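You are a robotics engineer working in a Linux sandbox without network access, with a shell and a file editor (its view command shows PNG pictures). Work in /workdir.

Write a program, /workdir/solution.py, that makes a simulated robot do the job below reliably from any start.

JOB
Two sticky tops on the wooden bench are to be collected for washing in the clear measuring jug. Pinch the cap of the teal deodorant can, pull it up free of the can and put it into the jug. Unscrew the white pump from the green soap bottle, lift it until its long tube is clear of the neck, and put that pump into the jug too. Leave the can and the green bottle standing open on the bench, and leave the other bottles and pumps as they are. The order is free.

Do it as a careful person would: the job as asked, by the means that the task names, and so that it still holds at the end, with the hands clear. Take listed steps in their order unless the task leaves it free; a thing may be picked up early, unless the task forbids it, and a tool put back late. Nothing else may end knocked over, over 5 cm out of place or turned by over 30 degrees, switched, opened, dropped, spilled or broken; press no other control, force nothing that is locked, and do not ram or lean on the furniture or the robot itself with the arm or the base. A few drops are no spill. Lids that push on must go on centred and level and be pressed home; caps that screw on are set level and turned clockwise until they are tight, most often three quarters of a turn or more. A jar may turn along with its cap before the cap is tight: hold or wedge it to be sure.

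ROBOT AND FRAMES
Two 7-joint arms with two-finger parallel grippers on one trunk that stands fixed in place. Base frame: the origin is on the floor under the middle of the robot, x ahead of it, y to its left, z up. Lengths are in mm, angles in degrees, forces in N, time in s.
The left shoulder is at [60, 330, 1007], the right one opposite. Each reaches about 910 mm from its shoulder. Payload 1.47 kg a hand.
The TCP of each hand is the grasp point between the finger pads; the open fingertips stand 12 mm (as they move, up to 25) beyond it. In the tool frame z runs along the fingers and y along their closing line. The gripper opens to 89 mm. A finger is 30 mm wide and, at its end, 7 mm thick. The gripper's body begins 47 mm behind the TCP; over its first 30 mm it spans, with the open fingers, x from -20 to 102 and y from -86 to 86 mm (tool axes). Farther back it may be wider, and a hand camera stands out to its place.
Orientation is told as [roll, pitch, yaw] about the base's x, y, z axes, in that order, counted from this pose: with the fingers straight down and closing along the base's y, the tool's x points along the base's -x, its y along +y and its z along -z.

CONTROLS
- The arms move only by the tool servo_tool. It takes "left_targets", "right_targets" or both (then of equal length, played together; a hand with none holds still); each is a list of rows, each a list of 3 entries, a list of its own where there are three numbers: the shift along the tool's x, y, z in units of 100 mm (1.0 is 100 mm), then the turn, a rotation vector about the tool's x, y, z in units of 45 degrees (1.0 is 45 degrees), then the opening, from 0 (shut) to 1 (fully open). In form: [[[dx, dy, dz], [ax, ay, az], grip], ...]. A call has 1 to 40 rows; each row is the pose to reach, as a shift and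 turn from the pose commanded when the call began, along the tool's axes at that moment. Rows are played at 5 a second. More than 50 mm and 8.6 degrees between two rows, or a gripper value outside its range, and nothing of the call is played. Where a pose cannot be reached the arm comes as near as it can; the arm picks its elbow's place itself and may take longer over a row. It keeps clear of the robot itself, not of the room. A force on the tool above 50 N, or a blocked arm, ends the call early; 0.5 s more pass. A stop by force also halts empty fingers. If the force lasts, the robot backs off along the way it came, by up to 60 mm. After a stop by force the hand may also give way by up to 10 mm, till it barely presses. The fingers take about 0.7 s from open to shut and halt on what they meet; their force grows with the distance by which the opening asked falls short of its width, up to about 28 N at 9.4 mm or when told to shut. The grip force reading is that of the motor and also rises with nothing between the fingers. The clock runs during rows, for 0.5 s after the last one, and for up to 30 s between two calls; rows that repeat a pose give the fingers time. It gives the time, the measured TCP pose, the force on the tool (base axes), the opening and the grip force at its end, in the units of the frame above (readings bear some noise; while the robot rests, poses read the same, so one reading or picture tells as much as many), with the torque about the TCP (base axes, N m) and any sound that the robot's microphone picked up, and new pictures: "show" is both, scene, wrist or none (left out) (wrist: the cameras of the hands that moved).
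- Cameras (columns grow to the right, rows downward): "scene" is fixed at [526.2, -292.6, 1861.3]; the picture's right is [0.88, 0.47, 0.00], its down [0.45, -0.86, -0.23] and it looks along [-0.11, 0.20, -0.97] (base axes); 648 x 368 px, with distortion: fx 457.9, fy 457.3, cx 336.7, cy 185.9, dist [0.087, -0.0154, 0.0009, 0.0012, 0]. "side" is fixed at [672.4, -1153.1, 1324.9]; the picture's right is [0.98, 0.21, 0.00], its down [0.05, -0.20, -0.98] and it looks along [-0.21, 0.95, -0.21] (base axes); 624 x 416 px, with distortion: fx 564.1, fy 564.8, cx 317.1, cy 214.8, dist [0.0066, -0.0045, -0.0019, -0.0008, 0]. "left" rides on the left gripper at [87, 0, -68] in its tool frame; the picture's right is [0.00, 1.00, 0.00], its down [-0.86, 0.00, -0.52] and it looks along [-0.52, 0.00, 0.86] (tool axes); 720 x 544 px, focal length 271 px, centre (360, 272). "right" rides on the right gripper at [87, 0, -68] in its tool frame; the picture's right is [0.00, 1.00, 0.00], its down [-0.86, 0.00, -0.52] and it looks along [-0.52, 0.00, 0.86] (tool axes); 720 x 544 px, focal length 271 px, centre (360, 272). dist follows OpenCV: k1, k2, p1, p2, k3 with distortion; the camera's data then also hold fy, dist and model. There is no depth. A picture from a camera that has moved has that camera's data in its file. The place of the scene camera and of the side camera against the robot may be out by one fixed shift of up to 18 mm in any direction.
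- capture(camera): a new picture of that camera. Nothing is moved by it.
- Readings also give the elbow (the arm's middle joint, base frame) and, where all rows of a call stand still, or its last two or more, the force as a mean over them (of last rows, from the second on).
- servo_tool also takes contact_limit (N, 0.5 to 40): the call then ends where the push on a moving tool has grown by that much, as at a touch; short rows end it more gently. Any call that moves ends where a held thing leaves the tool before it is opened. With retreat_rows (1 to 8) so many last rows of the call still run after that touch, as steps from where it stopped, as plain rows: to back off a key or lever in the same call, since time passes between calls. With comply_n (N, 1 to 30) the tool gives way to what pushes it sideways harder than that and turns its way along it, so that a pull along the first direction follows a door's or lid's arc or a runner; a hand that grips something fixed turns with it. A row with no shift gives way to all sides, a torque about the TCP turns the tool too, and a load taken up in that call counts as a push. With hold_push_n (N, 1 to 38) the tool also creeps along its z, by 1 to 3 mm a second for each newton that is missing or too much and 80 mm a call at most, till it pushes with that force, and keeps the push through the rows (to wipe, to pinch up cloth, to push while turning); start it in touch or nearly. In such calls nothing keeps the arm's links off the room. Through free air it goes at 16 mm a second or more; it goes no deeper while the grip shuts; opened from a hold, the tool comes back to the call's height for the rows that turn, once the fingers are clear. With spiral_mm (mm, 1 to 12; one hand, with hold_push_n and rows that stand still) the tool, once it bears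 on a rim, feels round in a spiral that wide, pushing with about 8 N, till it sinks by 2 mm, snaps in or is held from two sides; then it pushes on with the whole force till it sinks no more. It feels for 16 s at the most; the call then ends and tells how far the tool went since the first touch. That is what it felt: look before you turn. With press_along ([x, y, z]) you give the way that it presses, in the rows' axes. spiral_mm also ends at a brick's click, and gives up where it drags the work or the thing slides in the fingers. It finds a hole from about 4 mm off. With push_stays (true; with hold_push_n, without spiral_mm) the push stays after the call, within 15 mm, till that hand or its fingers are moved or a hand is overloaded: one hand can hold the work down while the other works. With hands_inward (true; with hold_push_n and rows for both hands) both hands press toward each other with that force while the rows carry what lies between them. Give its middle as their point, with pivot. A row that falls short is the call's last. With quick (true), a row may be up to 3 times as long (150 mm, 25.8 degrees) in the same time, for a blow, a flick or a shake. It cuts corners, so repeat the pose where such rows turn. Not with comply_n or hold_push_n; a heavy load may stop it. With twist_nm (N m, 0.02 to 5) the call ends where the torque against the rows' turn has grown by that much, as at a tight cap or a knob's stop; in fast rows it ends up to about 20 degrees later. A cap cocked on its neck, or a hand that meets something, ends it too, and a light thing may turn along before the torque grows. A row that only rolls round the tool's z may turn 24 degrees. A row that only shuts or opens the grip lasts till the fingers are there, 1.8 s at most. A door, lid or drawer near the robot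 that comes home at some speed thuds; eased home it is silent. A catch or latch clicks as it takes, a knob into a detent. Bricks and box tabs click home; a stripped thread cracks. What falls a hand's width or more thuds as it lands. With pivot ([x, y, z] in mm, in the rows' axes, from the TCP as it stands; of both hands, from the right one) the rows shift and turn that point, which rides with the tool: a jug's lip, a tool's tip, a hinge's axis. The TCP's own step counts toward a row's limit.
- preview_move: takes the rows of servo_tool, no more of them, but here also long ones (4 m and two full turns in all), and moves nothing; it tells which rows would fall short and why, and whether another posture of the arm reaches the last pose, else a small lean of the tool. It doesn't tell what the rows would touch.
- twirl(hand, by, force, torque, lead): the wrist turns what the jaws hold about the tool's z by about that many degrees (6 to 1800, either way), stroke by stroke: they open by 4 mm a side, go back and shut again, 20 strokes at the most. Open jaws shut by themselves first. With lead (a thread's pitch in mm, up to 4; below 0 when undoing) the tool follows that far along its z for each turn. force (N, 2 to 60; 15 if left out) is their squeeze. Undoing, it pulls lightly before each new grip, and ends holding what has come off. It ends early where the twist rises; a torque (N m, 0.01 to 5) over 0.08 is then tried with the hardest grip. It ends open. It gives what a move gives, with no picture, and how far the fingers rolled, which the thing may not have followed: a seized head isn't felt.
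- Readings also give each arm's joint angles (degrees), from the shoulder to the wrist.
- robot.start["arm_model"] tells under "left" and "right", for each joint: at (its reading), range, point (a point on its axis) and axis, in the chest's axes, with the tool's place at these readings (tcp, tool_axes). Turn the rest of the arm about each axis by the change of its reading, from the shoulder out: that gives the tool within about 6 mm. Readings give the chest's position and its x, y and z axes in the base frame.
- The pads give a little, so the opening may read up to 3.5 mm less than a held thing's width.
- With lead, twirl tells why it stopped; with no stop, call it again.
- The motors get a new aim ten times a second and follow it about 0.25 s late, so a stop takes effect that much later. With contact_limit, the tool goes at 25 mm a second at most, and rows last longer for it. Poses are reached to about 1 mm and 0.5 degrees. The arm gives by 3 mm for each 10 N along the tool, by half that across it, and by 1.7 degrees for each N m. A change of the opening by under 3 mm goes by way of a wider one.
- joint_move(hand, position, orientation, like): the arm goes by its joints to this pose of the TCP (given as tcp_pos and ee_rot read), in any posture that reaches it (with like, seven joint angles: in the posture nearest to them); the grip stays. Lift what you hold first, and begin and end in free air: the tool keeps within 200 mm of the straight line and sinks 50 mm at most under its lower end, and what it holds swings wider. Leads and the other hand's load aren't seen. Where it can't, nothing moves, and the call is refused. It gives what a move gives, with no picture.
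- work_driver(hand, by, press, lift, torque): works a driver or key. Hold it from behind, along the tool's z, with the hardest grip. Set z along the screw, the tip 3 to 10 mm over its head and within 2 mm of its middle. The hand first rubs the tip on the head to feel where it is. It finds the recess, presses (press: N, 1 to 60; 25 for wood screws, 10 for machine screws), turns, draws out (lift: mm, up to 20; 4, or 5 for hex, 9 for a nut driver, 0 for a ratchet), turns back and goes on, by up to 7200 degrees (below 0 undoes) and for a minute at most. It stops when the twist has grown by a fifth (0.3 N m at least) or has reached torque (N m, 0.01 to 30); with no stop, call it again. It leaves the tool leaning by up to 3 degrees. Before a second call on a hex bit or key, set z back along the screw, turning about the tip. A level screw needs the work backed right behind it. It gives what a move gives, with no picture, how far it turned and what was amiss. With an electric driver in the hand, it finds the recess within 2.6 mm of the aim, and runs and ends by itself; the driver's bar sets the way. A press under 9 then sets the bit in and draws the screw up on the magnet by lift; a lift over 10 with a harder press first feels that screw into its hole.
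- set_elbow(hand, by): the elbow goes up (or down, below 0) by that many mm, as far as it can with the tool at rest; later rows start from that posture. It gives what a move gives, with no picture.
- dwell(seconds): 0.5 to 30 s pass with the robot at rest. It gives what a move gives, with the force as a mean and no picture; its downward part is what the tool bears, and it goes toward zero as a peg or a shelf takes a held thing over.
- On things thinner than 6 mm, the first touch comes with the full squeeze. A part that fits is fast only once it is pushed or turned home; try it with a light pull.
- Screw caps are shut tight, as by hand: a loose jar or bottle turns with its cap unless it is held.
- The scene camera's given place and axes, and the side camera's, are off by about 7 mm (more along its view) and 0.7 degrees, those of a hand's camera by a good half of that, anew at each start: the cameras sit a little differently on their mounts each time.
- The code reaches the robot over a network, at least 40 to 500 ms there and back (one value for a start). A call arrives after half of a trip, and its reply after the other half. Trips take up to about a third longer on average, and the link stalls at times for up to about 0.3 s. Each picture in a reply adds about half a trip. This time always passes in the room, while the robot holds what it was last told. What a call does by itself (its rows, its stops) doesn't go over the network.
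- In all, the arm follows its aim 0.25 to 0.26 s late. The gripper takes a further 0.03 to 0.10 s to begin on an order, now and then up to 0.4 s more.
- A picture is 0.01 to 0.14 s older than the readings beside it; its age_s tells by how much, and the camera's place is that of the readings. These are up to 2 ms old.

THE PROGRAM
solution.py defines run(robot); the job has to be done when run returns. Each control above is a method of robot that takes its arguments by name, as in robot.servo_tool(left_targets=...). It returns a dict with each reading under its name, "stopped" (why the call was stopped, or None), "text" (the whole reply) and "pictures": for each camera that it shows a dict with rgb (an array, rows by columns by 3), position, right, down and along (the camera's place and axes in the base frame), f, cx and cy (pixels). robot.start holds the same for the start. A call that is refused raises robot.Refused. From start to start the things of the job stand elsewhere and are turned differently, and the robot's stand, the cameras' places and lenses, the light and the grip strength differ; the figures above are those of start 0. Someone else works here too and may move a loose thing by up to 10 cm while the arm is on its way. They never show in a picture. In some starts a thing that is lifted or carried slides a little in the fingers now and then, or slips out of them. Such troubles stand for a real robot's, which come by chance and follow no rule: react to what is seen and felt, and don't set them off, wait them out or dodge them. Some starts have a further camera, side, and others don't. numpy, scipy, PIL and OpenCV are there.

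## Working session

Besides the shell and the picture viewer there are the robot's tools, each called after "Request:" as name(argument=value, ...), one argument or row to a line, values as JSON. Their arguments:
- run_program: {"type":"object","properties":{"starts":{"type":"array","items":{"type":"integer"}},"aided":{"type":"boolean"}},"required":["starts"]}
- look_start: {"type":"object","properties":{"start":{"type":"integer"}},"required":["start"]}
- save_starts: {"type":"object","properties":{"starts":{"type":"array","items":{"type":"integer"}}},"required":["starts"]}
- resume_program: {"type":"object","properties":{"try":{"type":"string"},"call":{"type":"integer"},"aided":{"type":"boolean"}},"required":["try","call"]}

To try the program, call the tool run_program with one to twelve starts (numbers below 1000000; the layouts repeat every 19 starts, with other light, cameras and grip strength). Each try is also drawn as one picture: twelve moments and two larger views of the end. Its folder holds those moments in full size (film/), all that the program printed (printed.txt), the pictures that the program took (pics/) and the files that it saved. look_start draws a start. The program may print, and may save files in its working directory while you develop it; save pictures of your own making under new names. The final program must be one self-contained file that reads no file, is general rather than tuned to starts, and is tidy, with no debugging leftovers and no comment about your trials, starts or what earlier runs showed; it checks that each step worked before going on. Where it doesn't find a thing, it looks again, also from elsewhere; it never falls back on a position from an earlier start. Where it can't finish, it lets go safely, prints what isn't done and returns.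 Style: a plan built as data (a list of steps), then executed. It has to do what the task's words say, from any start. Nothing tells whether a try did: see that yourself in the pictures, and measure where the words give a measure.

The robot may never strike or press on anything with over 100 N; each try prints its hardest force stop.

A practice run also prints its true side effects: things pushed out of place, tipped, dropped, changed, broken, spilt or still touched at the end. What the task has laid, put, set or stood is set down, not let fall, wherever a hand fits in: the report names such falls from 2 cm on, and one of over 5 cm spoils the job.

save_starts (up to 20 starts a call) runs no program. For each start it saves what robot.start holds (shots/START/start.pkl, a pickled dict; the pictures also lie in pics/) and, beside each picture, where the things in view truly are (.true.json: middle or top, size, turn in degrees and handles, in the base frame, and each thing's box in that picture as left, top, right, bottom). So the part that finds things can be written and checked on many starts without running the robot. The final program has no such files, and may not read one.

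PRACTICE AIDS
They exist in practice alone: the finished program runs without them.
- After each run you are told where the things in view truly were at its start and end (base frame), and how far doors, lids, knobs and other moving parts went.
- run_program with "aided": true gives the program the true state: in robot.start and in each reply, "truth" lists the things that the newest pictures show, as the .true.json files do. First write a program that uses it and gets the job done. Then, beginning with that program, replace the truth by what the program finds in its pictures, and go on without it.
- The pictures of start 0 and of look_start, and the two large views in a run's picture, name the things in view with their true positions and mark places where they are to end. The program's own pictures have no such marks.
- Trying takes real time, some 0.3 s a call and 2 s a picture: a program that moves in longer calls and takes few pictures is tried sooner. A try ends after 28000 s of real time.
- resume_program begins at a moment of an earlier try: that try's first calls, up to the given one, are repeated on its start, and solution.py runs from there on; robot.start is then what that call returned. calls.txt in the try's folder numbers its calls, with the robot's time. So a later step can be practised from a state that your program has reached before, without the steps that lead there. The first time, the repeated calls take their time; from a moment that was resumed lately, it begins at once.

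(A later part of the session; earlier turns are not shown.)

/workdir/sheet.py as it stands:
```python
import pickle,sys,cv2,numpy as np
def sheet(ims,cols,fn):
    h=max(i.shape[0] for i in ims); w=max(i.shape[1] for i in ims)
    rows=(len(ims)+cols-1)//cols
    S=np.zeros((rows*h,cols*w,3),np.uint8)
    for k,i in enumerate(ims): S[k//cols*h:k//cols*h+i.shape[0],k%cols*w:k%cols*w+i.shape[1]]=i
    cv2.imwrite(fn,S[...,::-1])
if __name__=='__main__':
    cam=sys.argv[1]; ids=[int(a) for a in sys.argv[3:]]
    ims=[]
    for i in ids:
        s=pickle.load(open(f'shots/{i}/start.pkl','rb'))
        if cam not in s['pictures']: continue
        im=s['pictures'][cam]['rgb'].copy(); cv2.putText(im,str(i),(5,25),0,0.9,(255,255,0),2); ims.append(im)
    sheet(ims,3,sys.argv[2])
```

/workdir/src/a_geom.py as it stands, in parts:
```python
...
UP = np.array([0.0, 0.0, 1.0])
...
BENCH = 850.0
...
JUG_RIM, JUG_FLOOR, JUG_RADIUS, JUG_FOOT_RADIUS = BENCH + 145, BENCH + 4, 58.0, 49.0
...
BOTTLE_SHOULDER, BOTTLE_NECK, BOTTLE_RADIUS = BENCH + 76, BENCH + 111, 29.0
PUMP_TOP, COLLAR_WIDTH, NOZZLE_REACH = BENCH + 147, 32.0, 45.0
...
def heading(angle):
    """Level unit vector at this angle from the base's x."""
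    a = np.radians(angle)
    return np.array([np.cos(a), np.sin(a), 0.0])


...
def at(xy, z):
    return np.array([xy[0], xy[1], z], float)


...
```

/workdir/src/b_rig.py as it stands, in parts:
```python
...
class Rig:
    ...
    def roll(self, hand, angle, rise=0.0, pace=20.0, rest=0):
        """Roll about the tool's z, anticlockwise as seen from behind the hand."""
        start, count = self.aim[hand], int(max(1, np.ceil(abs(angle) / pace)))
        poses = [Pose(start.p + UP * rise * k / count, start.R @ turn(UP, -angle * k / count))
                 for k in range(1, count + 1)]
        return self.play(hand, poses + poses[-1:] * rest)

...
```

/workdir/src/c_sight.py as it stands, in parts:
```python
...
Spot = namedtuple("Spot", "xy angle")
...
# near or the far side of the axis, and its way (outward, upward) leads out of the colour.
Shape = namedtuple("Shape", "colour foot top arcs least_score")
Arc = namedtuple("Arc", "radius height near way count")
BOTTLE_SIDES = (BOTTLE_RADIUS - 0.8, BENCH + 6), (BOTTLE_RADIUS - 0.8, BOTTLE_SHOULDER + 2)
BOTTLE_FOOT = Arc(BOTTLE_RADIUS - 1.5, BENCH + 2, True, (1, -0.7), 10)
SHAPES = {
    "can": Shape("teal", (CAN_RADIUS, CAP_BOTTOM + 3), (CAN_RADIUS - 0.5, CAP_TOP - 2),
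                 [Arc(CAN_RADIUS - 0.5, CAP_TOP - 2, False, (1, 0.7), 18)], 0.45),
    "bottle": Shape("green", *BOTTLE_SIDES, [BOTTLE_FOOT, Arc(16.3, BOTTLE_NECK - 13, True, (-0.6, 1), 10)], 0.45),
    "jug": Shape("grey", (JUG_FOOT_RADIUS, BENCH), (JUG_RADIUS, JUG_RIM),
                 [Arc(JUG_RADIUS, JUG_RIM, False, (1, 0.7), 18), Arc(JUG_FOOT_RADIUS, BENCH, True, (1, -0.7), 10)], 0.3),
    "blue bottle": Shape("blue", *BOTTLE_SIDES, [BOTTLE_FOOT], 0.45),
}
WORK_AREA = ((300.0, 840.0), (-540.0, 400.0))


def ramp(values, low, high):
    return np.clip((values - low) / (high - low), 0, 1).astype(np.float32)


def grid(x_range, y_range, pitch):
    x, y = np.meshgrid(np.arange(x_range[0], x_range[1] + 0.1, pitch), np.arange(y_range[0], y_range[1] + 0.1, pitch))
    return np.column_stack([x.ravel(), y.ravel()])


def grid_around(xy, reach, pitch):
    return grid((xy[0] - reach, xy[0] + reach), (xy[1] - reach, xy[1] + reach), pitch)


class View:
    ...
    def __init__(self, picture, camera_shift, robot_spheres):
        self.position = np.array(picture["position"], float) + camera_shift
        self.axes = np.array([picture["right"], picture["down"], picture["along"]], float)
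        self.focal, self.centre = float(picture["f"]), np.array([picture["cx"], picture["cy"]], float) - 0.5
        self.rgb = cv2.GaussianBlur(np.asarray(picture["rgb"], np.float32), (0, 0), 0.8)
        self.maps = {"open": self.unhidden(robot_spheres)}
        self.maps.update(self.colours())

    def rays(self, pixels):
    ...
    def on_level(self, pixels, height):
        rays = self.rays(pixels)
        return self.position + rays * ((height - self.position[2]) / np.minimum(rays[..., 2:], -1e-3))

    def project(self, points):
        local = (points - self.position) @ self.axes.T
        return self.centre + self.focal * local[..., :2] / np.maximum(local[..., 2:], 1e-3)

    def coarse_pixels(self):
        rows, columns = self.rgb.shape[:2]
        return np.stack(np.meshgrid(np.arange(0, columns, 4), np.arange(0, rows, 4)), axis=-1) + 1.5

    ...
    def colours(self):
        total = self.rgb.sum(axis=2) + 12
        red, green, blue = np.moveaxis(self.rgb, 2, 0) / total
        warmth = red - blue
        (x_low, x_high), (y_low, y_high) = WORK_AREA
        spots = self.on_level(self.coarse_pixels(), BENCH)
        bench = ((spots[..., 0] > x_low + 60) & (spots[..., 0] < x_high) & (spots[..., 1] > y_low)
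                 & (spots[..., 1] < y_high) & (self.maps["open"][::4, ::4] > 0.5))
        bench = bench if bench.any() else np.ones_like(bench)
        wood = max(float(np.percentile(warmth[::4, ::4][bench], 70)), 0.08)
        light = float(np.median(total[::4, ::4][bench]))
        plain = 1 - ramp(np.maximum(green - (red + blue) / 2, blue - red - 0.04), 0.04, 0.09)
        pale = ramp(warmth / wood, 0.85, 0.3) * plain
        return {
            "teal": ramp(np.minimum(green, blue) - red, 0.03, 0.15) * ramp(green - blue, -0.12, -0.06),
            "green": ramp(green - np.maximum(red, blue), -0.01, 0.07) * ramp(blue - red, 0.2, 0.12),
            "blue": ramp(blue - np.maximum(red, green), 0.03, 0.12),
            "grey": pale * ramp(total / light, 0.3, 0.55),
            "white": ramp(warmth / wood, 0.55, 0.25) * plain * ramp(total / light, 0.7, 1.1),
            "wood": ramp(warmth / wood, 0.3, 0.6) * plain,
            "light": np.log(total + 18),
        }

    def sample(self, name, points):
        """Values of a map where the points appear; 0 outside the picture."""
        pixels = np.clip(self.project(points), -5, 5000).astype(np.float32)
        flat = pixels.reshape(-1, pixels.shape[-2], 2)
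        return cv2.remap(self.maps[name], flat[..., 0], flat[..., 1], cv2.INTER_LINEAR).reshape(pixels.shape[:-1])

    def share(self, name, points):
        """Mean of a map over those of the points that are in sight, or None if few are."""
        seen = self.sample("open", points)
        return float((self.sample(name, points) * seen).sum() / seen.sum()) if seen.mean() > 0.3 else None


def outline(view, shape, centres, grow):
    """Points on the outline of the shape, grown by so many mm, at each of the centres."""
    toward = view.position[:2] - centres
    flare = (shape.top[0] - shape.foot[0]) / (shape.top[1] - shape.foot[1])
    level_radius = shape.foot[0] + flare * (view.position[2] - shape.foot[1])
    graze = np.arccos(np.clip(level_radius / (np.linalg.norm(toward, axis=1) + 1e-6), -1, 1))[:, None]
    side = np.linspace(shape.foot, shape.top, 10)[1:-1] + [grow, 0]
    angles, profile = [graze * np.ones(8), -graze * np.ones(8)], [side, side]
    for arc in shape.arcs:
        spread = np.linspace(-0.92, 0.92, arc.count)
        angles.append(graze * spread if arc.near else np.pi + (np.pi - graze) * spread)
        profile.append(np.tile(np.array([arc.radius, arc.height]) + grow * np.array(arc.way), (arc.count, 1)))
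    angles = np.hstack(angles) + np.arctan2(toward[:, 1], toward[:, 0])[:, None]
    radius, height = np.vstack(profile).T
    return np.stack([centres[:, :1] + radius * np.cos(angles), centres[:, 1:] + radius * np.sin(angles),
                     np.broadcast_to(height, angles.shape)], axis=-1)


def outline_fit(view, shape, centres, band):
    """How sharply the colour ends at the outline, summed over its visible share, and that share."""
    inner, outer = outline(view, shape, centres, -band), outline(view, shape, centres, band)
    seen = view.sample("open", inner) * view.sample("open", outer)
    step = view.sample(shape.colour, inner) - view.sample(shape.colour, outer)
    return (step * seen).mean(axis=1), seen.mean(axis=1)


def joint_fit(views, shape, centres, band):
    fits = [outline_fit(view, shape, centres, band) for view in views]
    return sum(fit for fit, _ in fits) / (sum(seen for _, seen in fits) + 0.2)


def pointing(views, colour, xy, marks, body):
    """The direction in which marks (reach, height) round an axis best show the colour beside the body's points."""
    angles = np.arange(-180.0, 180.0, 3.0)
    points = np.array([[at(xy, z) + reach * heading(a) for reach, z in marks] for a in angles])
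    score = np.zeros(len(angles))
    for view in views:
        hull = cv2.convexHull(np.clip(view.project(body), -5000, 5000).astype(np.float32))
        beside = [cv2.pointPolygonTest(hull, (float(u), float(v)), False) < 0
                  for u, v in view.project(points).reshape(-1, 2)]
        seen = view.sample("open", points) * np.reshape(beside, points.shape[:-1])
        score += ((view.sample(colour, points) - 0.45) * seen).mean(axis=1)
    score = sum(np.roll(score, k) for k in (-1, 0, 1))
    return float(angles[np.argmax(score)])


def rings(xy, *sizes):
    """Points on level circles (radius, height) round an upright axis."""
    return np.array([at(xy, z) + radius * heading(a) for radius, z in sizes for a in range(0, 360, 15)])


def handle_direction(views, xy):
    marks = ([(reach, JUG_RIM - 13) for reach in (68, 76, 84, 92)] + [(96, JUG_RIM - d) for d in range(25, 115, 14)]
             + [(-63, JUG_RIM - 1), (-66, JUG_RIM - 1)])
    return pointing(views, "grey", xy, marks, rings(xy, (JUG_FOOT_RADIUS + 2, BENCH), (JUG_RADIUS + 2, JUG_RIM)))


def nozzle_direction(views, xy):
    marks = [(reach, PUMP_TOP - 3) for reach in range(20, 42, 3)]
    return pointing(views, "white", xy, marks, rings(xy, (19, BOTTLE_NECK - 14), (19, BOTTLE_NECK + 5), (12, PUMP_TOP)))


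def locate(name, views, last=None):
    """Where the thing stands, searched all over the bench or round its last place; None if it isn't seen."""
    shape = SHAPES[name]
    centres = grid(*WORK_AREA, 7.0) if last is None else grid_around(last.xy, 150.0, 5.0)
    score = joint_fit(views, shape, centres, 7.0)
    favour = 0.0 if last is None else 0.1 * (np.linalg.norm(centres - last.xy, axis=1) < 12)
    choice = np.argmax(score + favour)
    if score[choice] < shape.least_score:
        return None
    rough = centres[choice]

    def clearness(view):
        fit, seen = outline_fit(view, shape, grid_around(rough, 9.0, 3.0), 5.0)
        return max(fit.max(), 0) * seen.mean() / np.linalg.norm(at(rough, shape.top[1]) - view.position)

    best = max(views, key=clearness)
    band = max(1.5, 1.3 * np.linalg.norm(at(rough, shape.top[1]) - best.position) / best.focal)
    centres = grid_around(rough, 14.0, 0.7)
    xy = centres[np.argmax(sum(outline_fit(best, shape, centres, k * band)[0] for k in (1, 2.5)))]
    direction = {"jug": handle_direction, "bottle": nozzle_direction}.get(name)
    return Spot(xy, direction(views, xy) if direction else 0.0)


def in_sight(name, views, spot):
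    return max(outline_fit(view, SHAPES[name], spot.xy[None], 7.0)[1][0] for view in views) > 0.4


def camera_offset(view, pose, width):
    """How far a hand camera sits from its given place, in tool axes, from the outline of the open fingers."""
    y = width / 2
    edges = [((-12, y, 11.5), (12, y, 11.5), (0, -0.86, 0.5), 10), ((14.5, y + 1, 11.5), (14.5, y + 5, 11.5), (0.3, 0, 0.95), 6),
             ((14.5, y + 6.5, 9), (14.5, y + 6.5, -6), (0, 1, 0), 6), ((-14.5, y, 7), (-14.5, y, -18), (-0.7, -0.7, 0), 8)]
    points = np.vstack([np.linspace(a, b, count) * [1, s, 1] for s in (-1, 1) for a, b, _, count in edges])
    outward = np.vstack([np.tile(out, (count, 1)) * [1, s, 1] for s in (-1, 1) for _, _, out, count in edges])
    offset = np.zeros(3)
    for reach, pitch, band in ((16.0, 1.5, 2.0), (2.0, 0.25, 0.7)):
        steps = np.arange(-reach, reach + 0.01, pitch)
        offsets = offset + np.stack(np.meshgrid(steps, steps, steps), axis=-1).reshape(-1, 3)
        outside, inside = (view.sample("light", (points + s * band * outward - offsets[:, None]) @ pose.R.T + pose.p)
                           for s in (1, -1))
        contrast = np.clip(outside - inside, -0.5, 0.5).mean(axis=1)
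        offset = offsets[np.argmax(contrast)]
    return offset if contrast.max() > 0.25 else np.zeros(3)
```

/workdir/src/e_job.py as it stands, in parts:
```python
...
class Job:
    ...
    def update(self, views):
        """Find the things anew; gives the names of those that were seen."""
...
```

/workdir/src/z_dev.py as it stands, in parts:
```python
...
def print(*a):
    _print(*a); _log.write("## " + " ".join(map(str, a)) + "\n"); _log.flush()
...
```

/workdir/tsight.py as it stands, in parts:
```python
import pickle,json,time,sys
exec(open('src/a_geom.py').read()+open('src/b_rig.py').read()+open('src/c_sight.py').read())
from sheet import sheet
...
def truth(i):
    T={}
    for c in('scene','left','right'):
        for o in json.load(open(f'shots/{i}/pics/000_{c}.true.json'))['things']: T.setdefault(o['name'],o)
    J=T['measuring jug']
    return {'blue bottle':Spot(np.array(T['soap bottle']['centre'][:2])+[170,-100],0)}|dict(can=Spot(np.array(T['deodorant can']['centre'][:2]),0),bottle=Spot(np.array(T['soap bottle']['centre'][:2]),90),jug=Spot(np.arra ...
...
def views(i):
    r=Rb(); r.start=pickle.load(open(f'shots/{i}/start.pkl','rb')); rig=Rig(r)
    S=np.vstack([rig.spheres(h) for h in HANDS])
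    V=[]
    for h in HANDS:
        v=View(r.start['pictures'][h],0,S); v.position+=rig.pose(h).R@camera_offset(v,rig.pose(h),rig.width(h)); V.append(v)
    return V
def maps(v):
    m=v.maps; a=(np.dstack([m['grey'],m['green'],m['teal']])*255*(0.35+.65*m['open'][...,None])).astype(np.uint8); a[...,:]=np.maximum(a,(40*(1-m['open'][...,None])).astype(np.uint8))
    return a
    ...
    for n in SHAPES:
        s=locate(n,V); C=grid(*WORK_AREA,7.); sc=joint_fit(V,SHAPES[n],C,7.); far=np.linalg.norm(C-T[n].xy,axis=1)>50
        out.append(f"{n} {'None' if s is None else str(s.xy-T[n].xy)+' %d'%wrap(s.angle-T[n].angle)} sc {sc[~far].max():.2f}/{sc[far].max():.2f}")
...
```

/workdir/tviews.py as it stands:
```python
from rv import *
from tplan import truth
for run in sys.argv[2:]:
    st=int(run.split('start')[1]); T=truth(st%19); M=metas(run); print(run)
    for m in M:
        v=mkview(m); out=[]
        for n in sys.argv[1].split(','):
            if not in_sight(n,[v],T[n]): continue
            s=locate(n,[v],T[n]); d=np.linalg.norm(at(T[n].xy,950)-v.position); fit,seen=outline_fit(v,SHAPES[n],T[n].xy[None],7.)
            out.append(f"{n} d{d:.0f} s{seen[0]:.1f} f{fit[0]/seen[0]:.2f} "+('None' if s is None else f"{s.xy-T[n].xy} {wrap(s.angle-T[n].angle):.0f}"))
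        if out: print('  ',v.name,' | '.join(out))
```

View /workdir/v/a.png

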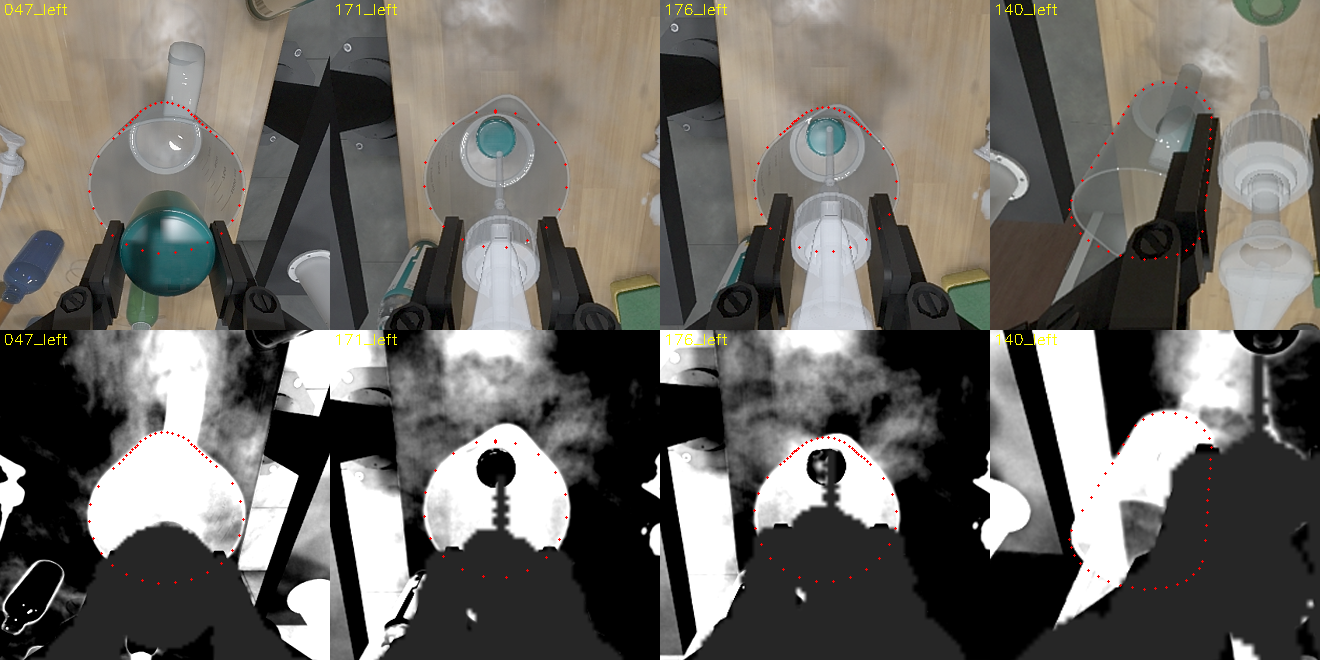

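```bash
cd /workdir && python3 - <<'E'
p='src/c_sight.py'; s=open(p).read()
s=s.replace('''    "blue bottle": Shape("blue", *BOTTLE_SIDES, [BOTTLE_FOOT], 0.45),''','''    "blue bottle": Shape("blue", *BOTTLE_SIDES,
                         [BOTTLE_FOOT, Arc(BOTTLE_RADIUS - 3, BOTTLE_SHOULDER + 7, False, (1, 0.7), 12)], 0.4),''')
s=s.replace('''Arc(16.3, BOTTLE_NECK - 13, True''','''Arc(16.3, BOTTLE_NECK - 12, True''')
s=s.replace('''BOTTLE_FOOT = Arc(BOTTLE_RADIUS - 1.5, BENCH + 2,''','''BOTTLE_FOOT = Arc(BOTTLE_RADIUS - 2, BENCH + 3,''')
a=s.index('def outline('); b=s.index('def joint_fit(')
s=s[:a]+'''def outline(view, shape, centres, grow):
    """Points on the outline of the shape, grown by so many mm, at each of the centres, and their shares of it."""
    toward = view.position[:2] - centres
    distance = np.linalg.norm(toward, axis=1)[:, None] + 1e-6
    flare = (shape.top[0] - shape.foot[0]) / (shape.top[1] - shape.foot[1])
    graze = np.arccos(np.clip((shape.foot[0] + flare * (view.position[2] - shape.foot[1])) / distance, -1, 1))
    side = np.linspace(shape.foot, shape.top, 10)[1:-1] + [grow, 0]
    slant = np.sin(graze) * distance / np.hypot(distance, view.position[2] - shape.top[1])
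    angles, profile = [graze * np.repeat([1, -1], 8)], [side, side]
    lengths = [slant * np.full(16, (shape.top[1] - shape.foot[1]) / 8)]
    for arc in shape.arcs:
        middle, half = (0, graze) if arc.near else (np.pi, np.pi - graze)
        angles.append(middle + half * np.linspace(-0.92, 0.92, arc.count))
        profile.append(np.tile(np.array([arc.radius, arc.height]) + grow * np.array(arc.way), (arc.count, 1)))
        lengths.append(half * np.full(arc.count, 2 * arc.radius / arc.count))
    angles, lengths = np.hstack(angles) + np.arctan2(toward[:, 1:], toward[:, :1]), np.hstack(lengths)
    radius, height = np.vstack(profile).T
    points = np.stack([centres[:, :1] + radius * np.cos(angles), centres[:, 1:] + radius * np.sin(angles),
                       np.broadcast_to(height, angles.shape)], axis=-1)
    return points, lengths / np.maximum(lengths.sum(axis=1, keepdims=True), 5 * shape.top[0])


def outline_fit(view, shape, centres, band):
    """How sharply the colour ends at the outline, summed over its visible share, and that share."""
    (inner, shares), (outer, _) = outline(view, shape, centres, -band), outline(view, shape, centres, band)
    seen = shares * view.sample("open", inner) * view.sample("open", outer)
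    step = view.sample(shape.colour, inner) - view.sample(shape.colour, outer)
    return (step * seen).sum(axis=1), seen.sum(axis=1)


'''+s[b:]
s=s.replace('''        return {
            "teal": ramp(np.minimum(green, blue) - red, 0.03, 0.15) * ramp(green - blue, -0.12, -0.06),
''','''        teal = ramp(np.minimum(green, blue) - red, 0.03, 0.15) * ramp(green - blue, -0.12, -0.06)
        return {
            "teal": teal,
''')
s=s.replace('''"grey": pale * ramp(total / light, 0.3, 0.55),''','''"clear": np.maximum(pale * ramp(total / light, 0.3, 0.55), ramp(np.minimum(green, blue) - red, 0, 0.02)),''')
s=s.replace('"grey"','"clear"')
a=s.index('def pointing('); b=s.index('def locate(')
s=s[:a]+'''def rings(xy, *sizes):
    """Points on level circles (radius, height) round an upright axis."""
    return np.array([at(xy, z) + radius * heading(a) for radius, z in sizes for a in range(0, 360, 15)])


def covers(view, body, points):
    """Which of the points appear within the outline of the body's points."""
    hull = cv2.convexHull(np.clip(view.project(body), -5000, 5000).astype(np.float32))
    inside = [cv2.pointPolygonTest(hull, (float(u), float(v)), False) >= 0
              for u, v in view.project(points).reshape(-1, 2)]
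    return np.reshape(inside, points.shape[:-1])


def pointing(views, pointer, xy):
    """For each of the DIRECTIONS, how well the pointer shows there beside its body, and not in the space round it."""
    score = np.zeros(len(DIRECTIONS))
    headings = np.array([heading(a) for a in DIRECTIONS])
    for marks, weight in ((pointer.marks, 1.0), (pointer.gaps, -0.5)):
        reach, height = np.array(marks, float).T
        points = at(xy, 0) + reach[:, None] * headings[:, None] + height[:, None] * UP
        for view in views:
            seen = view.sample("open", points) * ~covers(view, rings(xy, *pointer.body), points)
            score += weight * ((view.sample(pointer.colour, points) - (0.45 if weight > 0 else 0)) * seen).mean(axis=1)
    return sum(np.roll(score, k) for k in (-1, 0, 1))


'''+s[b:]
s=s.replace('''WORK_AREA =''','''# A pointer sticks out of a round body; marks lie on it and gaps in the free space next to it (reach, height).
Pointer = namedtuple("Pointer", "colour body marks gaps")
POINTERS = {
    "jug": Pointer("clear", [(JUG_FOOT_RADIUS + 2, BENCH), (JUG_RADIUS + 2, JUG_RIM)],
                   [(reach, JUG_RIM - 13) for reach in (68, 76, 84, 92)] + [(-63, JUG_RIM - 1), (-66, JUG_RIM - 1)]
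                   + [(96, JUG_RIM - depth) for depth in range(25, 115, 14)],
                   [(122, JUG_RIM - depth) for depth in (0, 20, 40)]),
    "bottle": Pointer("white", [(19, BOTTLE_NECK - 14), (19, BOTTLE_NECK + 5), (12, PUMP_TOP)],
                      [(reach, PUMP_TOP - 3) for reach in range(20, 42, 3)], [(56, PUMP_TOP - 3), (62, PUMP_TOP - 3)]),
}
DIRECTIONS = np.arange(-180.0, 180.0, 3.0)
WORK_AREA =''',1)
s=s.replace('''    xy = centres[np.argmax(sum(outline_fit(best, shape, centres, k * band)[0] for k in (1, 2.5)))]
    direction = {"jug": handle_direction, "bottle": nozzle_direction}.get(name)
    return Spot(xy, direction(views, xy) if direction else 0.0)
''','''    return centres[np.argmax(sum(outline_fit(best, shape, centres, k * band)[0] for k in (1, 2.5)))]
''')
s=s.replace('''def camera_offset(''','''def cap_in_jug(views, jug):
    """Where the cap lies in the jug, or None if no teal of its size shows there."""
    floor = grid_around(jug.xy, 54.0, 3.0)
    points = np.column_stack([floor, np.full(len(floor), JUG_FLOOR + 24)])[np.linalg.norm(floor - jug.xy, axis=1) < 54]
    teal = max((view.sample("teal", points) * view.sample("open", points) for view in views), key=np.sum)
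    return teal @ points[:, :2] / teal.sum() if 9 * teal.sum() > 600 else None


def camera_offset(''')
a=s.index('    def share('); b=s.index('def outline(')
s=s[:a].rstrip()+'\n\n\n'+s[b:]
open(p,'w').write(s)

p='tviews.py'; s=open(p).read()
s=s.replace("s=locate(n,[v],T[n]);","s=locate(n,[v],T[n]); s=None if s is None else Spot(s,DIRECTIONS[np.argmax(pointing([v],POINTERS[n],s))] if n in POINTERS else 0);")
open(p,'w').write(s)
p='tsight.py'; s=open(p).read()
s=s.replace("s=locate(n,V);","s=locate(n,V); s=None if s is None else Spot(s,DIRECTIONS[np.argmax(pointing(V,POINTERS[n],s))] if n in POINTERS else 0);")
open(p,'w').write(s)
E
python3 tviews.py jug 007_start0 007_start2 007_start1 | cut -c1-120 | awk '{k=$3$4; if(!(k in s)){s[k]=1; print}}'; python3 tsight.py | sed 's/ sc / /g; s/blue bottle/blue/'
```

```text
007_start0
   000_left jug d450 s1.0 f0.66 [-5.  4.] 0
   000_right jug d478 s1.0 f0.69 [-2. -1.] 0
   006_right jug d629 s0.6 f0.88 [-3. -5.] -12
   010_right jug d465 s0.8 f0.41 [ 4. -1.] 156
   013_right jug d434 s0.9 f0.55 [ 4. -3.] 102
   016_right jug d384 s0.6 f0.55 [ 4. -3.] 123
   047_left jug d202 s0.7 f0.46 [ 1. -2.] 0
   056_left jug d202 s0.9 f0.44 [ 0. -2.] 0
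   140_left jug d397 s0.6 f0.46 [3. 6.] 54
   143_left jug d249 s1.0 f0.42 [ 1. -1.] 0
   151_left jug d247 s1.0 f0.46 [ 3. -1.] 3
   000_left jug d488 s1.0 f0.75 [-1.  2.] 2
   000_right jug d435 s1.0 f0.78 [-1.  0.] -1
   005_left jug d730 s0.5 f0.84 [1. 4.] -28
   006_right jug d652 s0.7 f0.58 [ 1. -6.] -58
   010_right jug d417 s1.0 f0.60 [3. 4.] 5
   013_right jug d372 s1.0 f0.53 [3. 4.] 2
   017_right jug d310 s1.0 f0.18 [-62. -84.] -67
   021_right jug d253 s1.0 f0.19 [-92. -92.] -16
   044_left jug d294 s0.5 f0.68 [ 1. -3.] -1
   047_left jug d201 s0.7 f0.39 [ 0. -3.] -1
   048_right jug d652 s0.6 f0.65 [-0. -7.] 2
   072_left jug d730 s0.4 f0.82 [2. 4.] -28
   171_left jug d274 s0.7 f0.69 [1. 3.] 2
   176_left jug d282 s0.6 f0.54 [2. 6.] 32
   182_left jug d278 s0.7 f0.56 [1. 4.] 2
   185_left jug d282 s0.7 f0.56 [2. 6.] 26
   194_left jug d281 s0.7 f0.54 [1. 8.] 23
   000_left jug d333 s1.0 f0.66 [1. 3.] 1
   000_right jug d556 s0.8 f0.88 [1. 2.] 1
   005_left jug d742 s1.0 f0.60 [4. 5.] -71
   006_right jug d695 s1.0 f0.78 [-2.  2.] -2
   010_right jug d564 s1.0 f0.72 [ 3. -4.] -2
   013_right jug d535 s1.0 f0.60 [ 4. -2.] -2
   017_right jug d493 s1.0 f0.17 None
   020_right jug d441 s1.0 f0.00 None
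   043_left jug d188 s0.7 f0.61 [-1. -1.] -131
   044_right jug d694 s0.9 f0.78 [-3.  1.] -2
   052_left jug d192 s0.9 f0.68 [-1. -0.] -5
   058_right jug d694 s1.0 f0.77 [-2.  1.] -2
   060_left jug d742 s0.5 f0.60 [2. 9.] -74
   061_right jug d361 s0.8 f0.69 [ 1. -1.] 4
   064_left jug d742 s0.4 f0.77 [6. 6.] -56
   065_right jug d314 s0.8 f0.78 [-0. -1.] 4
   067_left jug d742 s0.9 f0.61 [4. 4.] -71
   068_right jug d238 s0.8 f0.66 [-1. -1.] 79
   071_left jug d742 s0.8 f0.57 [2. 9.] 1
   072_right jug d202 s0.6 f0.51 [-1.  1.] 76
   147_left jug d236 s1.0 f0.60 [1. 0.] -2
   153_left jug d239 s1.0 f0.61 [0. 1.] -2
   156_left jug d238 s1.0 f0.60 [1. 0.] -2
0 can [-6.4  2.5] 0 0.81/0.15 | bottle [-2.6  1.3] 0 0.87/0.38 | jug [-4.6  4. ] -3 0.62/0.34 | blue [-6.  -0.2] 0 0.53/0.32 1.9s
1 can [-3.   5.2] 0 0.83/0.19 | bottle [1.3 2.7] 0 0.81/0.37 | jug [0.5 2.7] 1 0.66/0.42 | blue [ 4.2 -0.2] 0 0.50/0.29 1.8s
2 can [-2.5  1.8] 0 0.90/0.15 | bottle [1.6 1.4] 0 0.89/0.37 | jug [-0.8 -0.3] 2 0.71/0.27 | blue [ 3.8 -0.8] 0 0.74/0.29 1.8s
3 can [ 7.9 -0.3] 0 0.91/0.21 | bottle [1.6 1. ] -3 0.89/0.36 | jug [-0.3  2.5] -1 0.71/0.47 | blue [15.7  1.6] 0 0.56/0.28 1.8s
4 can [2.2 3.6] 0 0.88/0.19 | bottle [3.7 2.4] -9 0.86/0.36 | jug [1.5 1.9] 1 0.68/0.41 | blue [8. 3.] 0 0.76/0.38 1.8s
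5 can [-4.7  2.5] 0 0.81/0.15 | bottle [3.7 2.8] 6 0.85/0.29 | jug [-0.7 -0.2] -1 0.69/0.34 | blue [ 3.8 -4.3] 0 0.62/0.23 1.9s
6 can [-0.7 -3.3] 0 0.77/0.10 | bottle [4.8 1.7] 6 0.80/0.42 | jug [ 2.5 -5.2] -3 0.65/0.40 | blue [ 9.8 -6.1] 0 0.56/0.30 2.4s
7 can [-1.1 -0.8] 0 0.89/0.15 | bottle [5.1 0.6] 6 0.81/0.39 | jug [1.9 2.1] 2 0.64/0.41 | blue None 0.38/0.25 1.9s
8 can [-6.6  3.2] 0 0.83/0.32 | bottle [ 7.2 -0.4] 12 0.79/0.32 | jug [-3.2  1.9] 0 0.64/0.37 | blue [-1.8  6.5] 0 0.56/0.26 2.0s
9 can [-1.5 -0. ] 0 0.89/0.08 | bottle [3.7 1.7] 6 0.85/0.43 | jug [ 1.1 -1.6] 0 0.59/0.39 | blue [ 3.8 -2.6] 0 0.41/0.31 1.9s
10 can [-2.7 -0.2] 0 0.90/0.13 | bottle [ 1.6 -0.4] 0 0.87/0.36 | jug [-1.6 -2.1] 5 0.69/0.42 | blue [5.9 2.3] 0 0.46/0.31 1.8s
11 can [-2.6  0.2] 0 0.87/0.09 | bottle [0.9 1.4] -3 0.88/0.29 | jug [-0.8  2.8] -1 0.67/0.29 | blue [4.5 5.5] 0 0.51/0.21 1.8s
12 can [0.9 3.9] 0 0.86/0.14 | bottle [ 5.1 -1.4] 9 0.70/0.35 | jug [ 1.  -1.6] 0 0.65/0.28 | blue None 0.27/0.22 2.1s
13 can [-0.3  1.1] 0 0.89/0.22 | bottle [2.3 0.3] 3 0.64/0.36 | jug [2.1 3.2] -1 0.55/0.36 | blue [5.9 0.9] 0 0.69/0.38 2.2s
14 can [-2.7  0.2] 0 0.85/0.08 | bottle [3.  1.7] 3 0.83/0.31 | jug [ 0.3 -0.8] -4 0.61/0.44 | blue None 0.28/0.23 1.8s
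15 can [6.2 4.5] 0 0.81/0.24 | bottle [0.2 0.3] -3 0.89/0.34 | jug [-1.1  0.9] 3 0.59/0.43 | blue [5.9 0.9] 0 0.67/0.30 1.9s
16 can [-4.   0.7] 0 0.90/0.15 | bottle [ 1.6 -1.4] 3 0.85/0.35 | jug [-2.3 -0.9] 1 0.61/0.29 | blue [ 3.1 -1.5] 0 0.69/0.24 1.9s
17 can [ 5.1 -1.5] 0 0.84/0.30 | bottle [1.3 0.6] -3 0.87/0.35 | jug [-0.7  0.9] -3 0.65/0.40 | blue [7.  2.6] 0 0.57/0.28 2.4s
18 can [-0.   0.9] 0 0.91/0.20 | bottle [-1.2 -1.5] -3 0.86/0.35 | jug [-0.2  0.5] 0 0.72/0.31 | blue [ 2.4 -0.9] 0 0.74/0.30 2.5s
```

```bash
cd /workdir && python3 - <<'E'
p='src/c_sight.py'; s=open(p).read()
s=s.replace('''        self.maps.update(self.colours())
''','''        spots = self.on_level(self.coarse_pixels(), BENCH)[..., :2]
        on_bench = ((spots > BENCH_TOP_AREA[0]) & (spots < BENCH_TOP_AREA[1])).all(axis=-1)
        self.maps["bench"] = self.maps["open"] * cv2.resize(on_bench.astype(np.float32), self.rgb.shape[1::-1])
        self.maps.update(self.colours())
''')
s=s.replace('''        (x_low, x_high), (y_low, y_high) = WORK_AREA
        spots = self.on_level(self.coarse_pixels(), BENCH)
        bench = ((spots[..., 0] > x_low + 60) & (spots[..., 0] < x_high) & (spots[..., 1] > y_low)
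                 & (spots[..., 1] < y_high) & (self.maps["open"][::4, ::4] > 0.5))
''','''        bench = self.maps["bench"][::4, ::4] > 0.5
''')
s=s.replace('''WORK_AREA = ((300.0, 840.0), (-540.0, 400.0))
''','''WORK_AREA = ((300.0, 840.0), (-540.0, 400.0))
BENCH_TOP_AREA = ((340.0, -700.0), (950.0, 600.0))
''')
s=s.replace('''    seen = shares * view.sample("open", inner) * view.sample("open", outer)
''','''    seen = shares * view.sample("open", inner) * view.sample(shape.ground, outer)
''')
s=s.replace('"colour foot top arcs least_score"','"colour ground foot top arcs least_score"')
s=s.replace('Shape("teal", ','Shape("teal", "open", ').replace('Shape("green", ','Shape("green", "open", ').replace('Shape("blue", ','Shape("blue", "open", ').replace('Shape("clear", ','Shape("clear", "bench", ')
s=s.replace('(1, 0.7), 18)], 0.45),','(1, 0.7), 18)], 0.55),').replace('(-0.6, 1), 10)], 0.45),','(-0.6, 1), 10)], 0.55),').replace('(1, -0.7), 10)], 0.3),','(1, -0.7), 10)], 0.5),').replace('12)], 0.4),','12)], 0.45),')
s=s.replace('''    score = joint_fit(views, shape, centres, 7.0)
    favour = 0.0 if last is None else 0.1 * (np.linalg.norm(centres - last.xy, axis=1) < 12)
    choice = np.argmax(score + favour)
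    if score[choice] < shape.least_score:
        return None
    rough = centres[choice]
''','''    score = joint_fit(views, shape, centres, 7.0)
    if last is not None:
        score += 0.2 * (np.linalg.norm(centres - last.xy, axis=1) < 12)
    if score.max() < shape.least_score:
        return None
    rough = centres[np.argmax(score)]
''')
s=s.replace('''            seen = view.sample("open", points) * ~covers(''','''            seen = view.sample(pointer.ground, points) * ~covers(''')
s=s.replace('"colour body marks gaps"','"colour ground body marks gaps"').replace('Pointer("clear", ','Pointer("clear", "bench", ').replace('Pointer("white", ','Pointer("white", "open", ')
s=s.replace("7.0)[1][0] for view in views) > 0.4","7.0)[1][0] for view in views) > 0.35")
open(p,'w').write(s)
E
python3 tviews.py jug 007_start0 007_start2 007_start1 | cut -c1-120 | awk '{k=$3$4; if(!(k in s)){s[k]=1; print}}' | sed 's/jug //' | paste - - ; python3 tsight.py | sed 's/ sc / /g; s/blue bottle/blue/' | cut -d'|' -f3 | paste - - -
```

```text
007_start0	   000_left d450 s1.0 f0.65 [-5.  4.] 0
   000_right d478 s1.0 f0.68 [-2. -1.] 0	   006_right d629 s0.6 f0.87 [-3. -5.] 129
   013_right d434 s0.5 f0.78 [ 4. -2.] 3	   047_left d202 s0.6 f0.54 [ 1. -2.] 0
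   143_left d249 s0.7 f0.53 [ 2. -0.] 0	   151_left d247 s0.8 f0.58 [ 2. -1.] 3
   000_left d488 s1.0 f0.74 [-1.  2.] 2	   000_right d435 s1.0 f0.78 [-1.  0.] -1
   005_left d730 s0.5 f0.83 [2. 4.] -28	   006_right d652 s0.7 f0.57 [ 1. -6.] -58
   010_right d417 s1.0 f0.59 [3. 4.] 5	   013_right d372 s1.0 f0.53 [3. 4.] 2
   017_right d310 s0.6 f0.14 [  2. -13.] -76	   021_right d253 s0.7 f0.12 None
   044_left d294 s0.5 f0.68 [ 1. -3.] -1	   047_left d201 s0.6 f0.54 [ 0. -3.] -1
   048_right d652 s0.6 f0.64 [-0. -8.] -52	   056_left d202 s0.8 f0.65 [ 0. -1.] 5
   065_left d730 s0.4 f0.77 [2. 6.] -58	   171_left d274 s0.7 f0.69 [1. 3.] 2
   176_left d282 s0.6 f0.53 [2. 6.] 32	   182_left d278 s0.7 f0.55 [3. 6.] 5
   194_left d281 s0.6 f0.52 [1. 8.] 23	   000_left d333 s1.0 f0.66 [1. 3.] 1
   000_right d556 s0.8 f0.88 [1. 2.] 1	   005_left d742 s1.0 f0.60 [4. 5.] -71
   006_right d695 s1.0 f0.78 [-2.  2.] -2	   010_right d564 s1.0 f0.72 [ 3. -4.] -2
   013_right d535 s1.0 f0.60 [ 4. -2.] -2	   017_right d493 s0.6 f0.27 None
   020_right d441 s0.6 f0.00 None	   043_left d188 s0.7 f0.60 [-1. -1.] -131
   044_right d694 s0.9 f0.78 [-3.  1.] -2	   052_left d192 s0.9 f0.67 [-1. -0.] -5
   058_right d694 s1.0 f0.77 [-2.  1.] -2	   060_left d742 s0.5 f0.60 [2. 9.] -74
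   061_right d361 s0.8 f0.69 [ 2. -2.] 4	   064_left d742 s0.4 f0.77 [6. 6.] -56
   065_right d314 s0.8 f0.79 [-0. -1.] 4	   067_left d742 s0.9 f0.61 [4. 4.] -71
   068_right d238 s0.5 f0.98 [-1. -1.] -2	   071_left d742 s0.8 f0.57 [2. 9.] 1
   147_left d236 s1.0 f0.59 [1. 0.] -2	   153_left d239 s1.0 f0.59 [0. 1.] -2
   156_left d238 s1.0 f0.59 [1. 0.] -2	
 jug [-4.6  4. ] -3 0.61/0.48 	 jug [0.5 2.7] 1 0.66/0.59 	 jug [-0.8 -0.3] 2 0.71/0.46 
 jug [-0.3  2.5] -1 0.70/0.52 	 jug [1.5 1.9] 1 0.68/0.41 	 jug [-0.7 -0.2] -1 0.69/0.46 
 jug [ 2.5 -5.2] -3 0.65/0.58 	 jug [1.9 2.1] 2 0.63/0.48 	 jug [-3.2  1.9] 0 0.63/0.53 
 jug [ 1.8 -2.3] 0 0.58/0.49 	 jug [-1.6 -2.1] 5 0.69/0.50 	 jug [-0.8  2.8] -1 0.66/0.34 
 jug [ 1.  -1.6] 0 0.64/0.38 	 jug [-2.1 -5.2] 2 0.53/0.45 	 jug [ 0.3 -0.8] -4 0.61/0.51 
 jug [-1.1  0.9] -3 0.58/0.44 	 jug [-0.9 -0.9] 1 0.59/0.39 	 jug [-1.4  0.9] 6 0.64/0.51 
 jug [-0.2  0.5] 0 0.71/0.49 		
```

```bash
cd /workdir && python3 - <<'E'
from tsight import *
ims=[]
for i in range(19):
    V=views(i); T=truth(i); n='jug'; C=grid(*WORK_AREA,7.); sc=joint_fit(V,SHAPES[n],C,7.); far=np.linalg.norm(C-T[n].xy,axis=1)>50
    k=np.argmax(sc*far); j=np.argmax(sc*~far)
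    print(i,C[k],'%.2f'%sc[k],[np.round(np.ravel(outline_fit(v,SHAPES[n],C[k][None],7.)),2).tolist() for v in V],'true %.2f'%sc[j],[np.round(np.ravel(outline_fit(v,SHAPES[n],C[j][None],7.)),2).tolist() for v in V])
    if i in (1,9,13,15):
        v=V[0]; ims.append((np.dstack([v.maps['clear']]*3)*255).astype(np.uint8)[:400]); 
sheet(ims,2,'v/a.png')
E
```

```text
0 [769. 307.] 0.48 [[0.17, 0.39], [0.29, 0.36]] true 0.61 [[0.67, 1.0], [0.68, 1.0]]
1 [832. 321.] 0.59 [[0.33, 0.4], [0.31, 0.48]] true 0.66 [[0.65, 1.0], [0.65, 0.76]]
2 [ 839. -407.] 0.46 [[0.17, 0.34], [0.19, 0.25]] true 0.71 [[0.77, 1.0], [0.78, 1.0]]
3 [769. 377.] 0.52 [[0.29, 0.29], [0.26, 0.56]] true 0.70 [[0.75, 0.92], [0.71, 0.97]]
4 [790. 370.] 0.41 [[0.0, 0.0], [0.3, 0.52]] true 0.68 [[0.7, 0.95], [0.75, 1.0]]
5 [ 832. -414.] 0.46 [[0.28, 0.48], [0.23, 0.42]] true 0.69 [[0.73, 1.0], [0.79, 1.0]]
6 [832. 356.] 0.58 [[0.28, 0.43], [0.25, 0.28]] true 0.65 [[0.72, 1.0], [0.7, 1.0]]
7 [762. 328.] 0.48 [[0.27, 0.41], [0.32, 0.62]] true 0.63 [[0.69, 1.0], [0.7, 1.0]]
8 [776. 370.] 0.53 [[0.27, 0.42], [0.3, 0.47]] true 0.63 [[0.61, 0.84], [0.69, 1.0]]
9 [776. 363.] 0.49 [[0.17, 0.4], [0.31, 0.38]] true 0.58 [[0.57, 0.88], [0.6, 0.93]]
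10 [769. 377.] 0.50 [[0.29, 0.4], [0.3, 0.57]] true 0.69 [[0.75, 1.0], [0.76, 1.0]]
11 [ 832. -407.] 0.34 [[0.14, 0.48], [0.18, 0.25]] true 0.66 [[0.69, 1.0], [0.77, 1.0]]
12 [ 839. -400.] 0.38 [[0.08, 0.31], [0.23, 0.3]] true 0.64 [[0.7, 1.0], [0.65, 0.9]]
13 [776. 363.] 0.45 [[0.26, 0.43], [0.28, 0.58]] true 0.53 [[0.54, 1.0], [0.63, 1.0]]
14 [769. 377.] 0.51 [[0.3, 0.39], [0.3, 0.58]] true 0.61 [[0.6, 1.0], [0.75, 1.0]]
15 [ 839. -463.] 0.44 [[0.25, 0.46], [0.14, 0.23]] true 0.58 [[0.56, 1.0], [0.72, 1.0]]
16 [ 832. -421.] 0.39 [[0.28, 0.51], [0.09, 0.24]] true 0.59 [[0.46, 0.86], [0.65, 0.84]]
17 [818. 328.] 0.51 [[0.22, 0.24], [0.28, 0.54]] true 0.64 [[0.71, 1.0], [0.64, 0.91]]
18 [776. 321.] 0.49 [[0.26, 0.35], [0.23, 0.46]] true 0.71 [[0.67, 0.95], [0.85, 1.0]]
```

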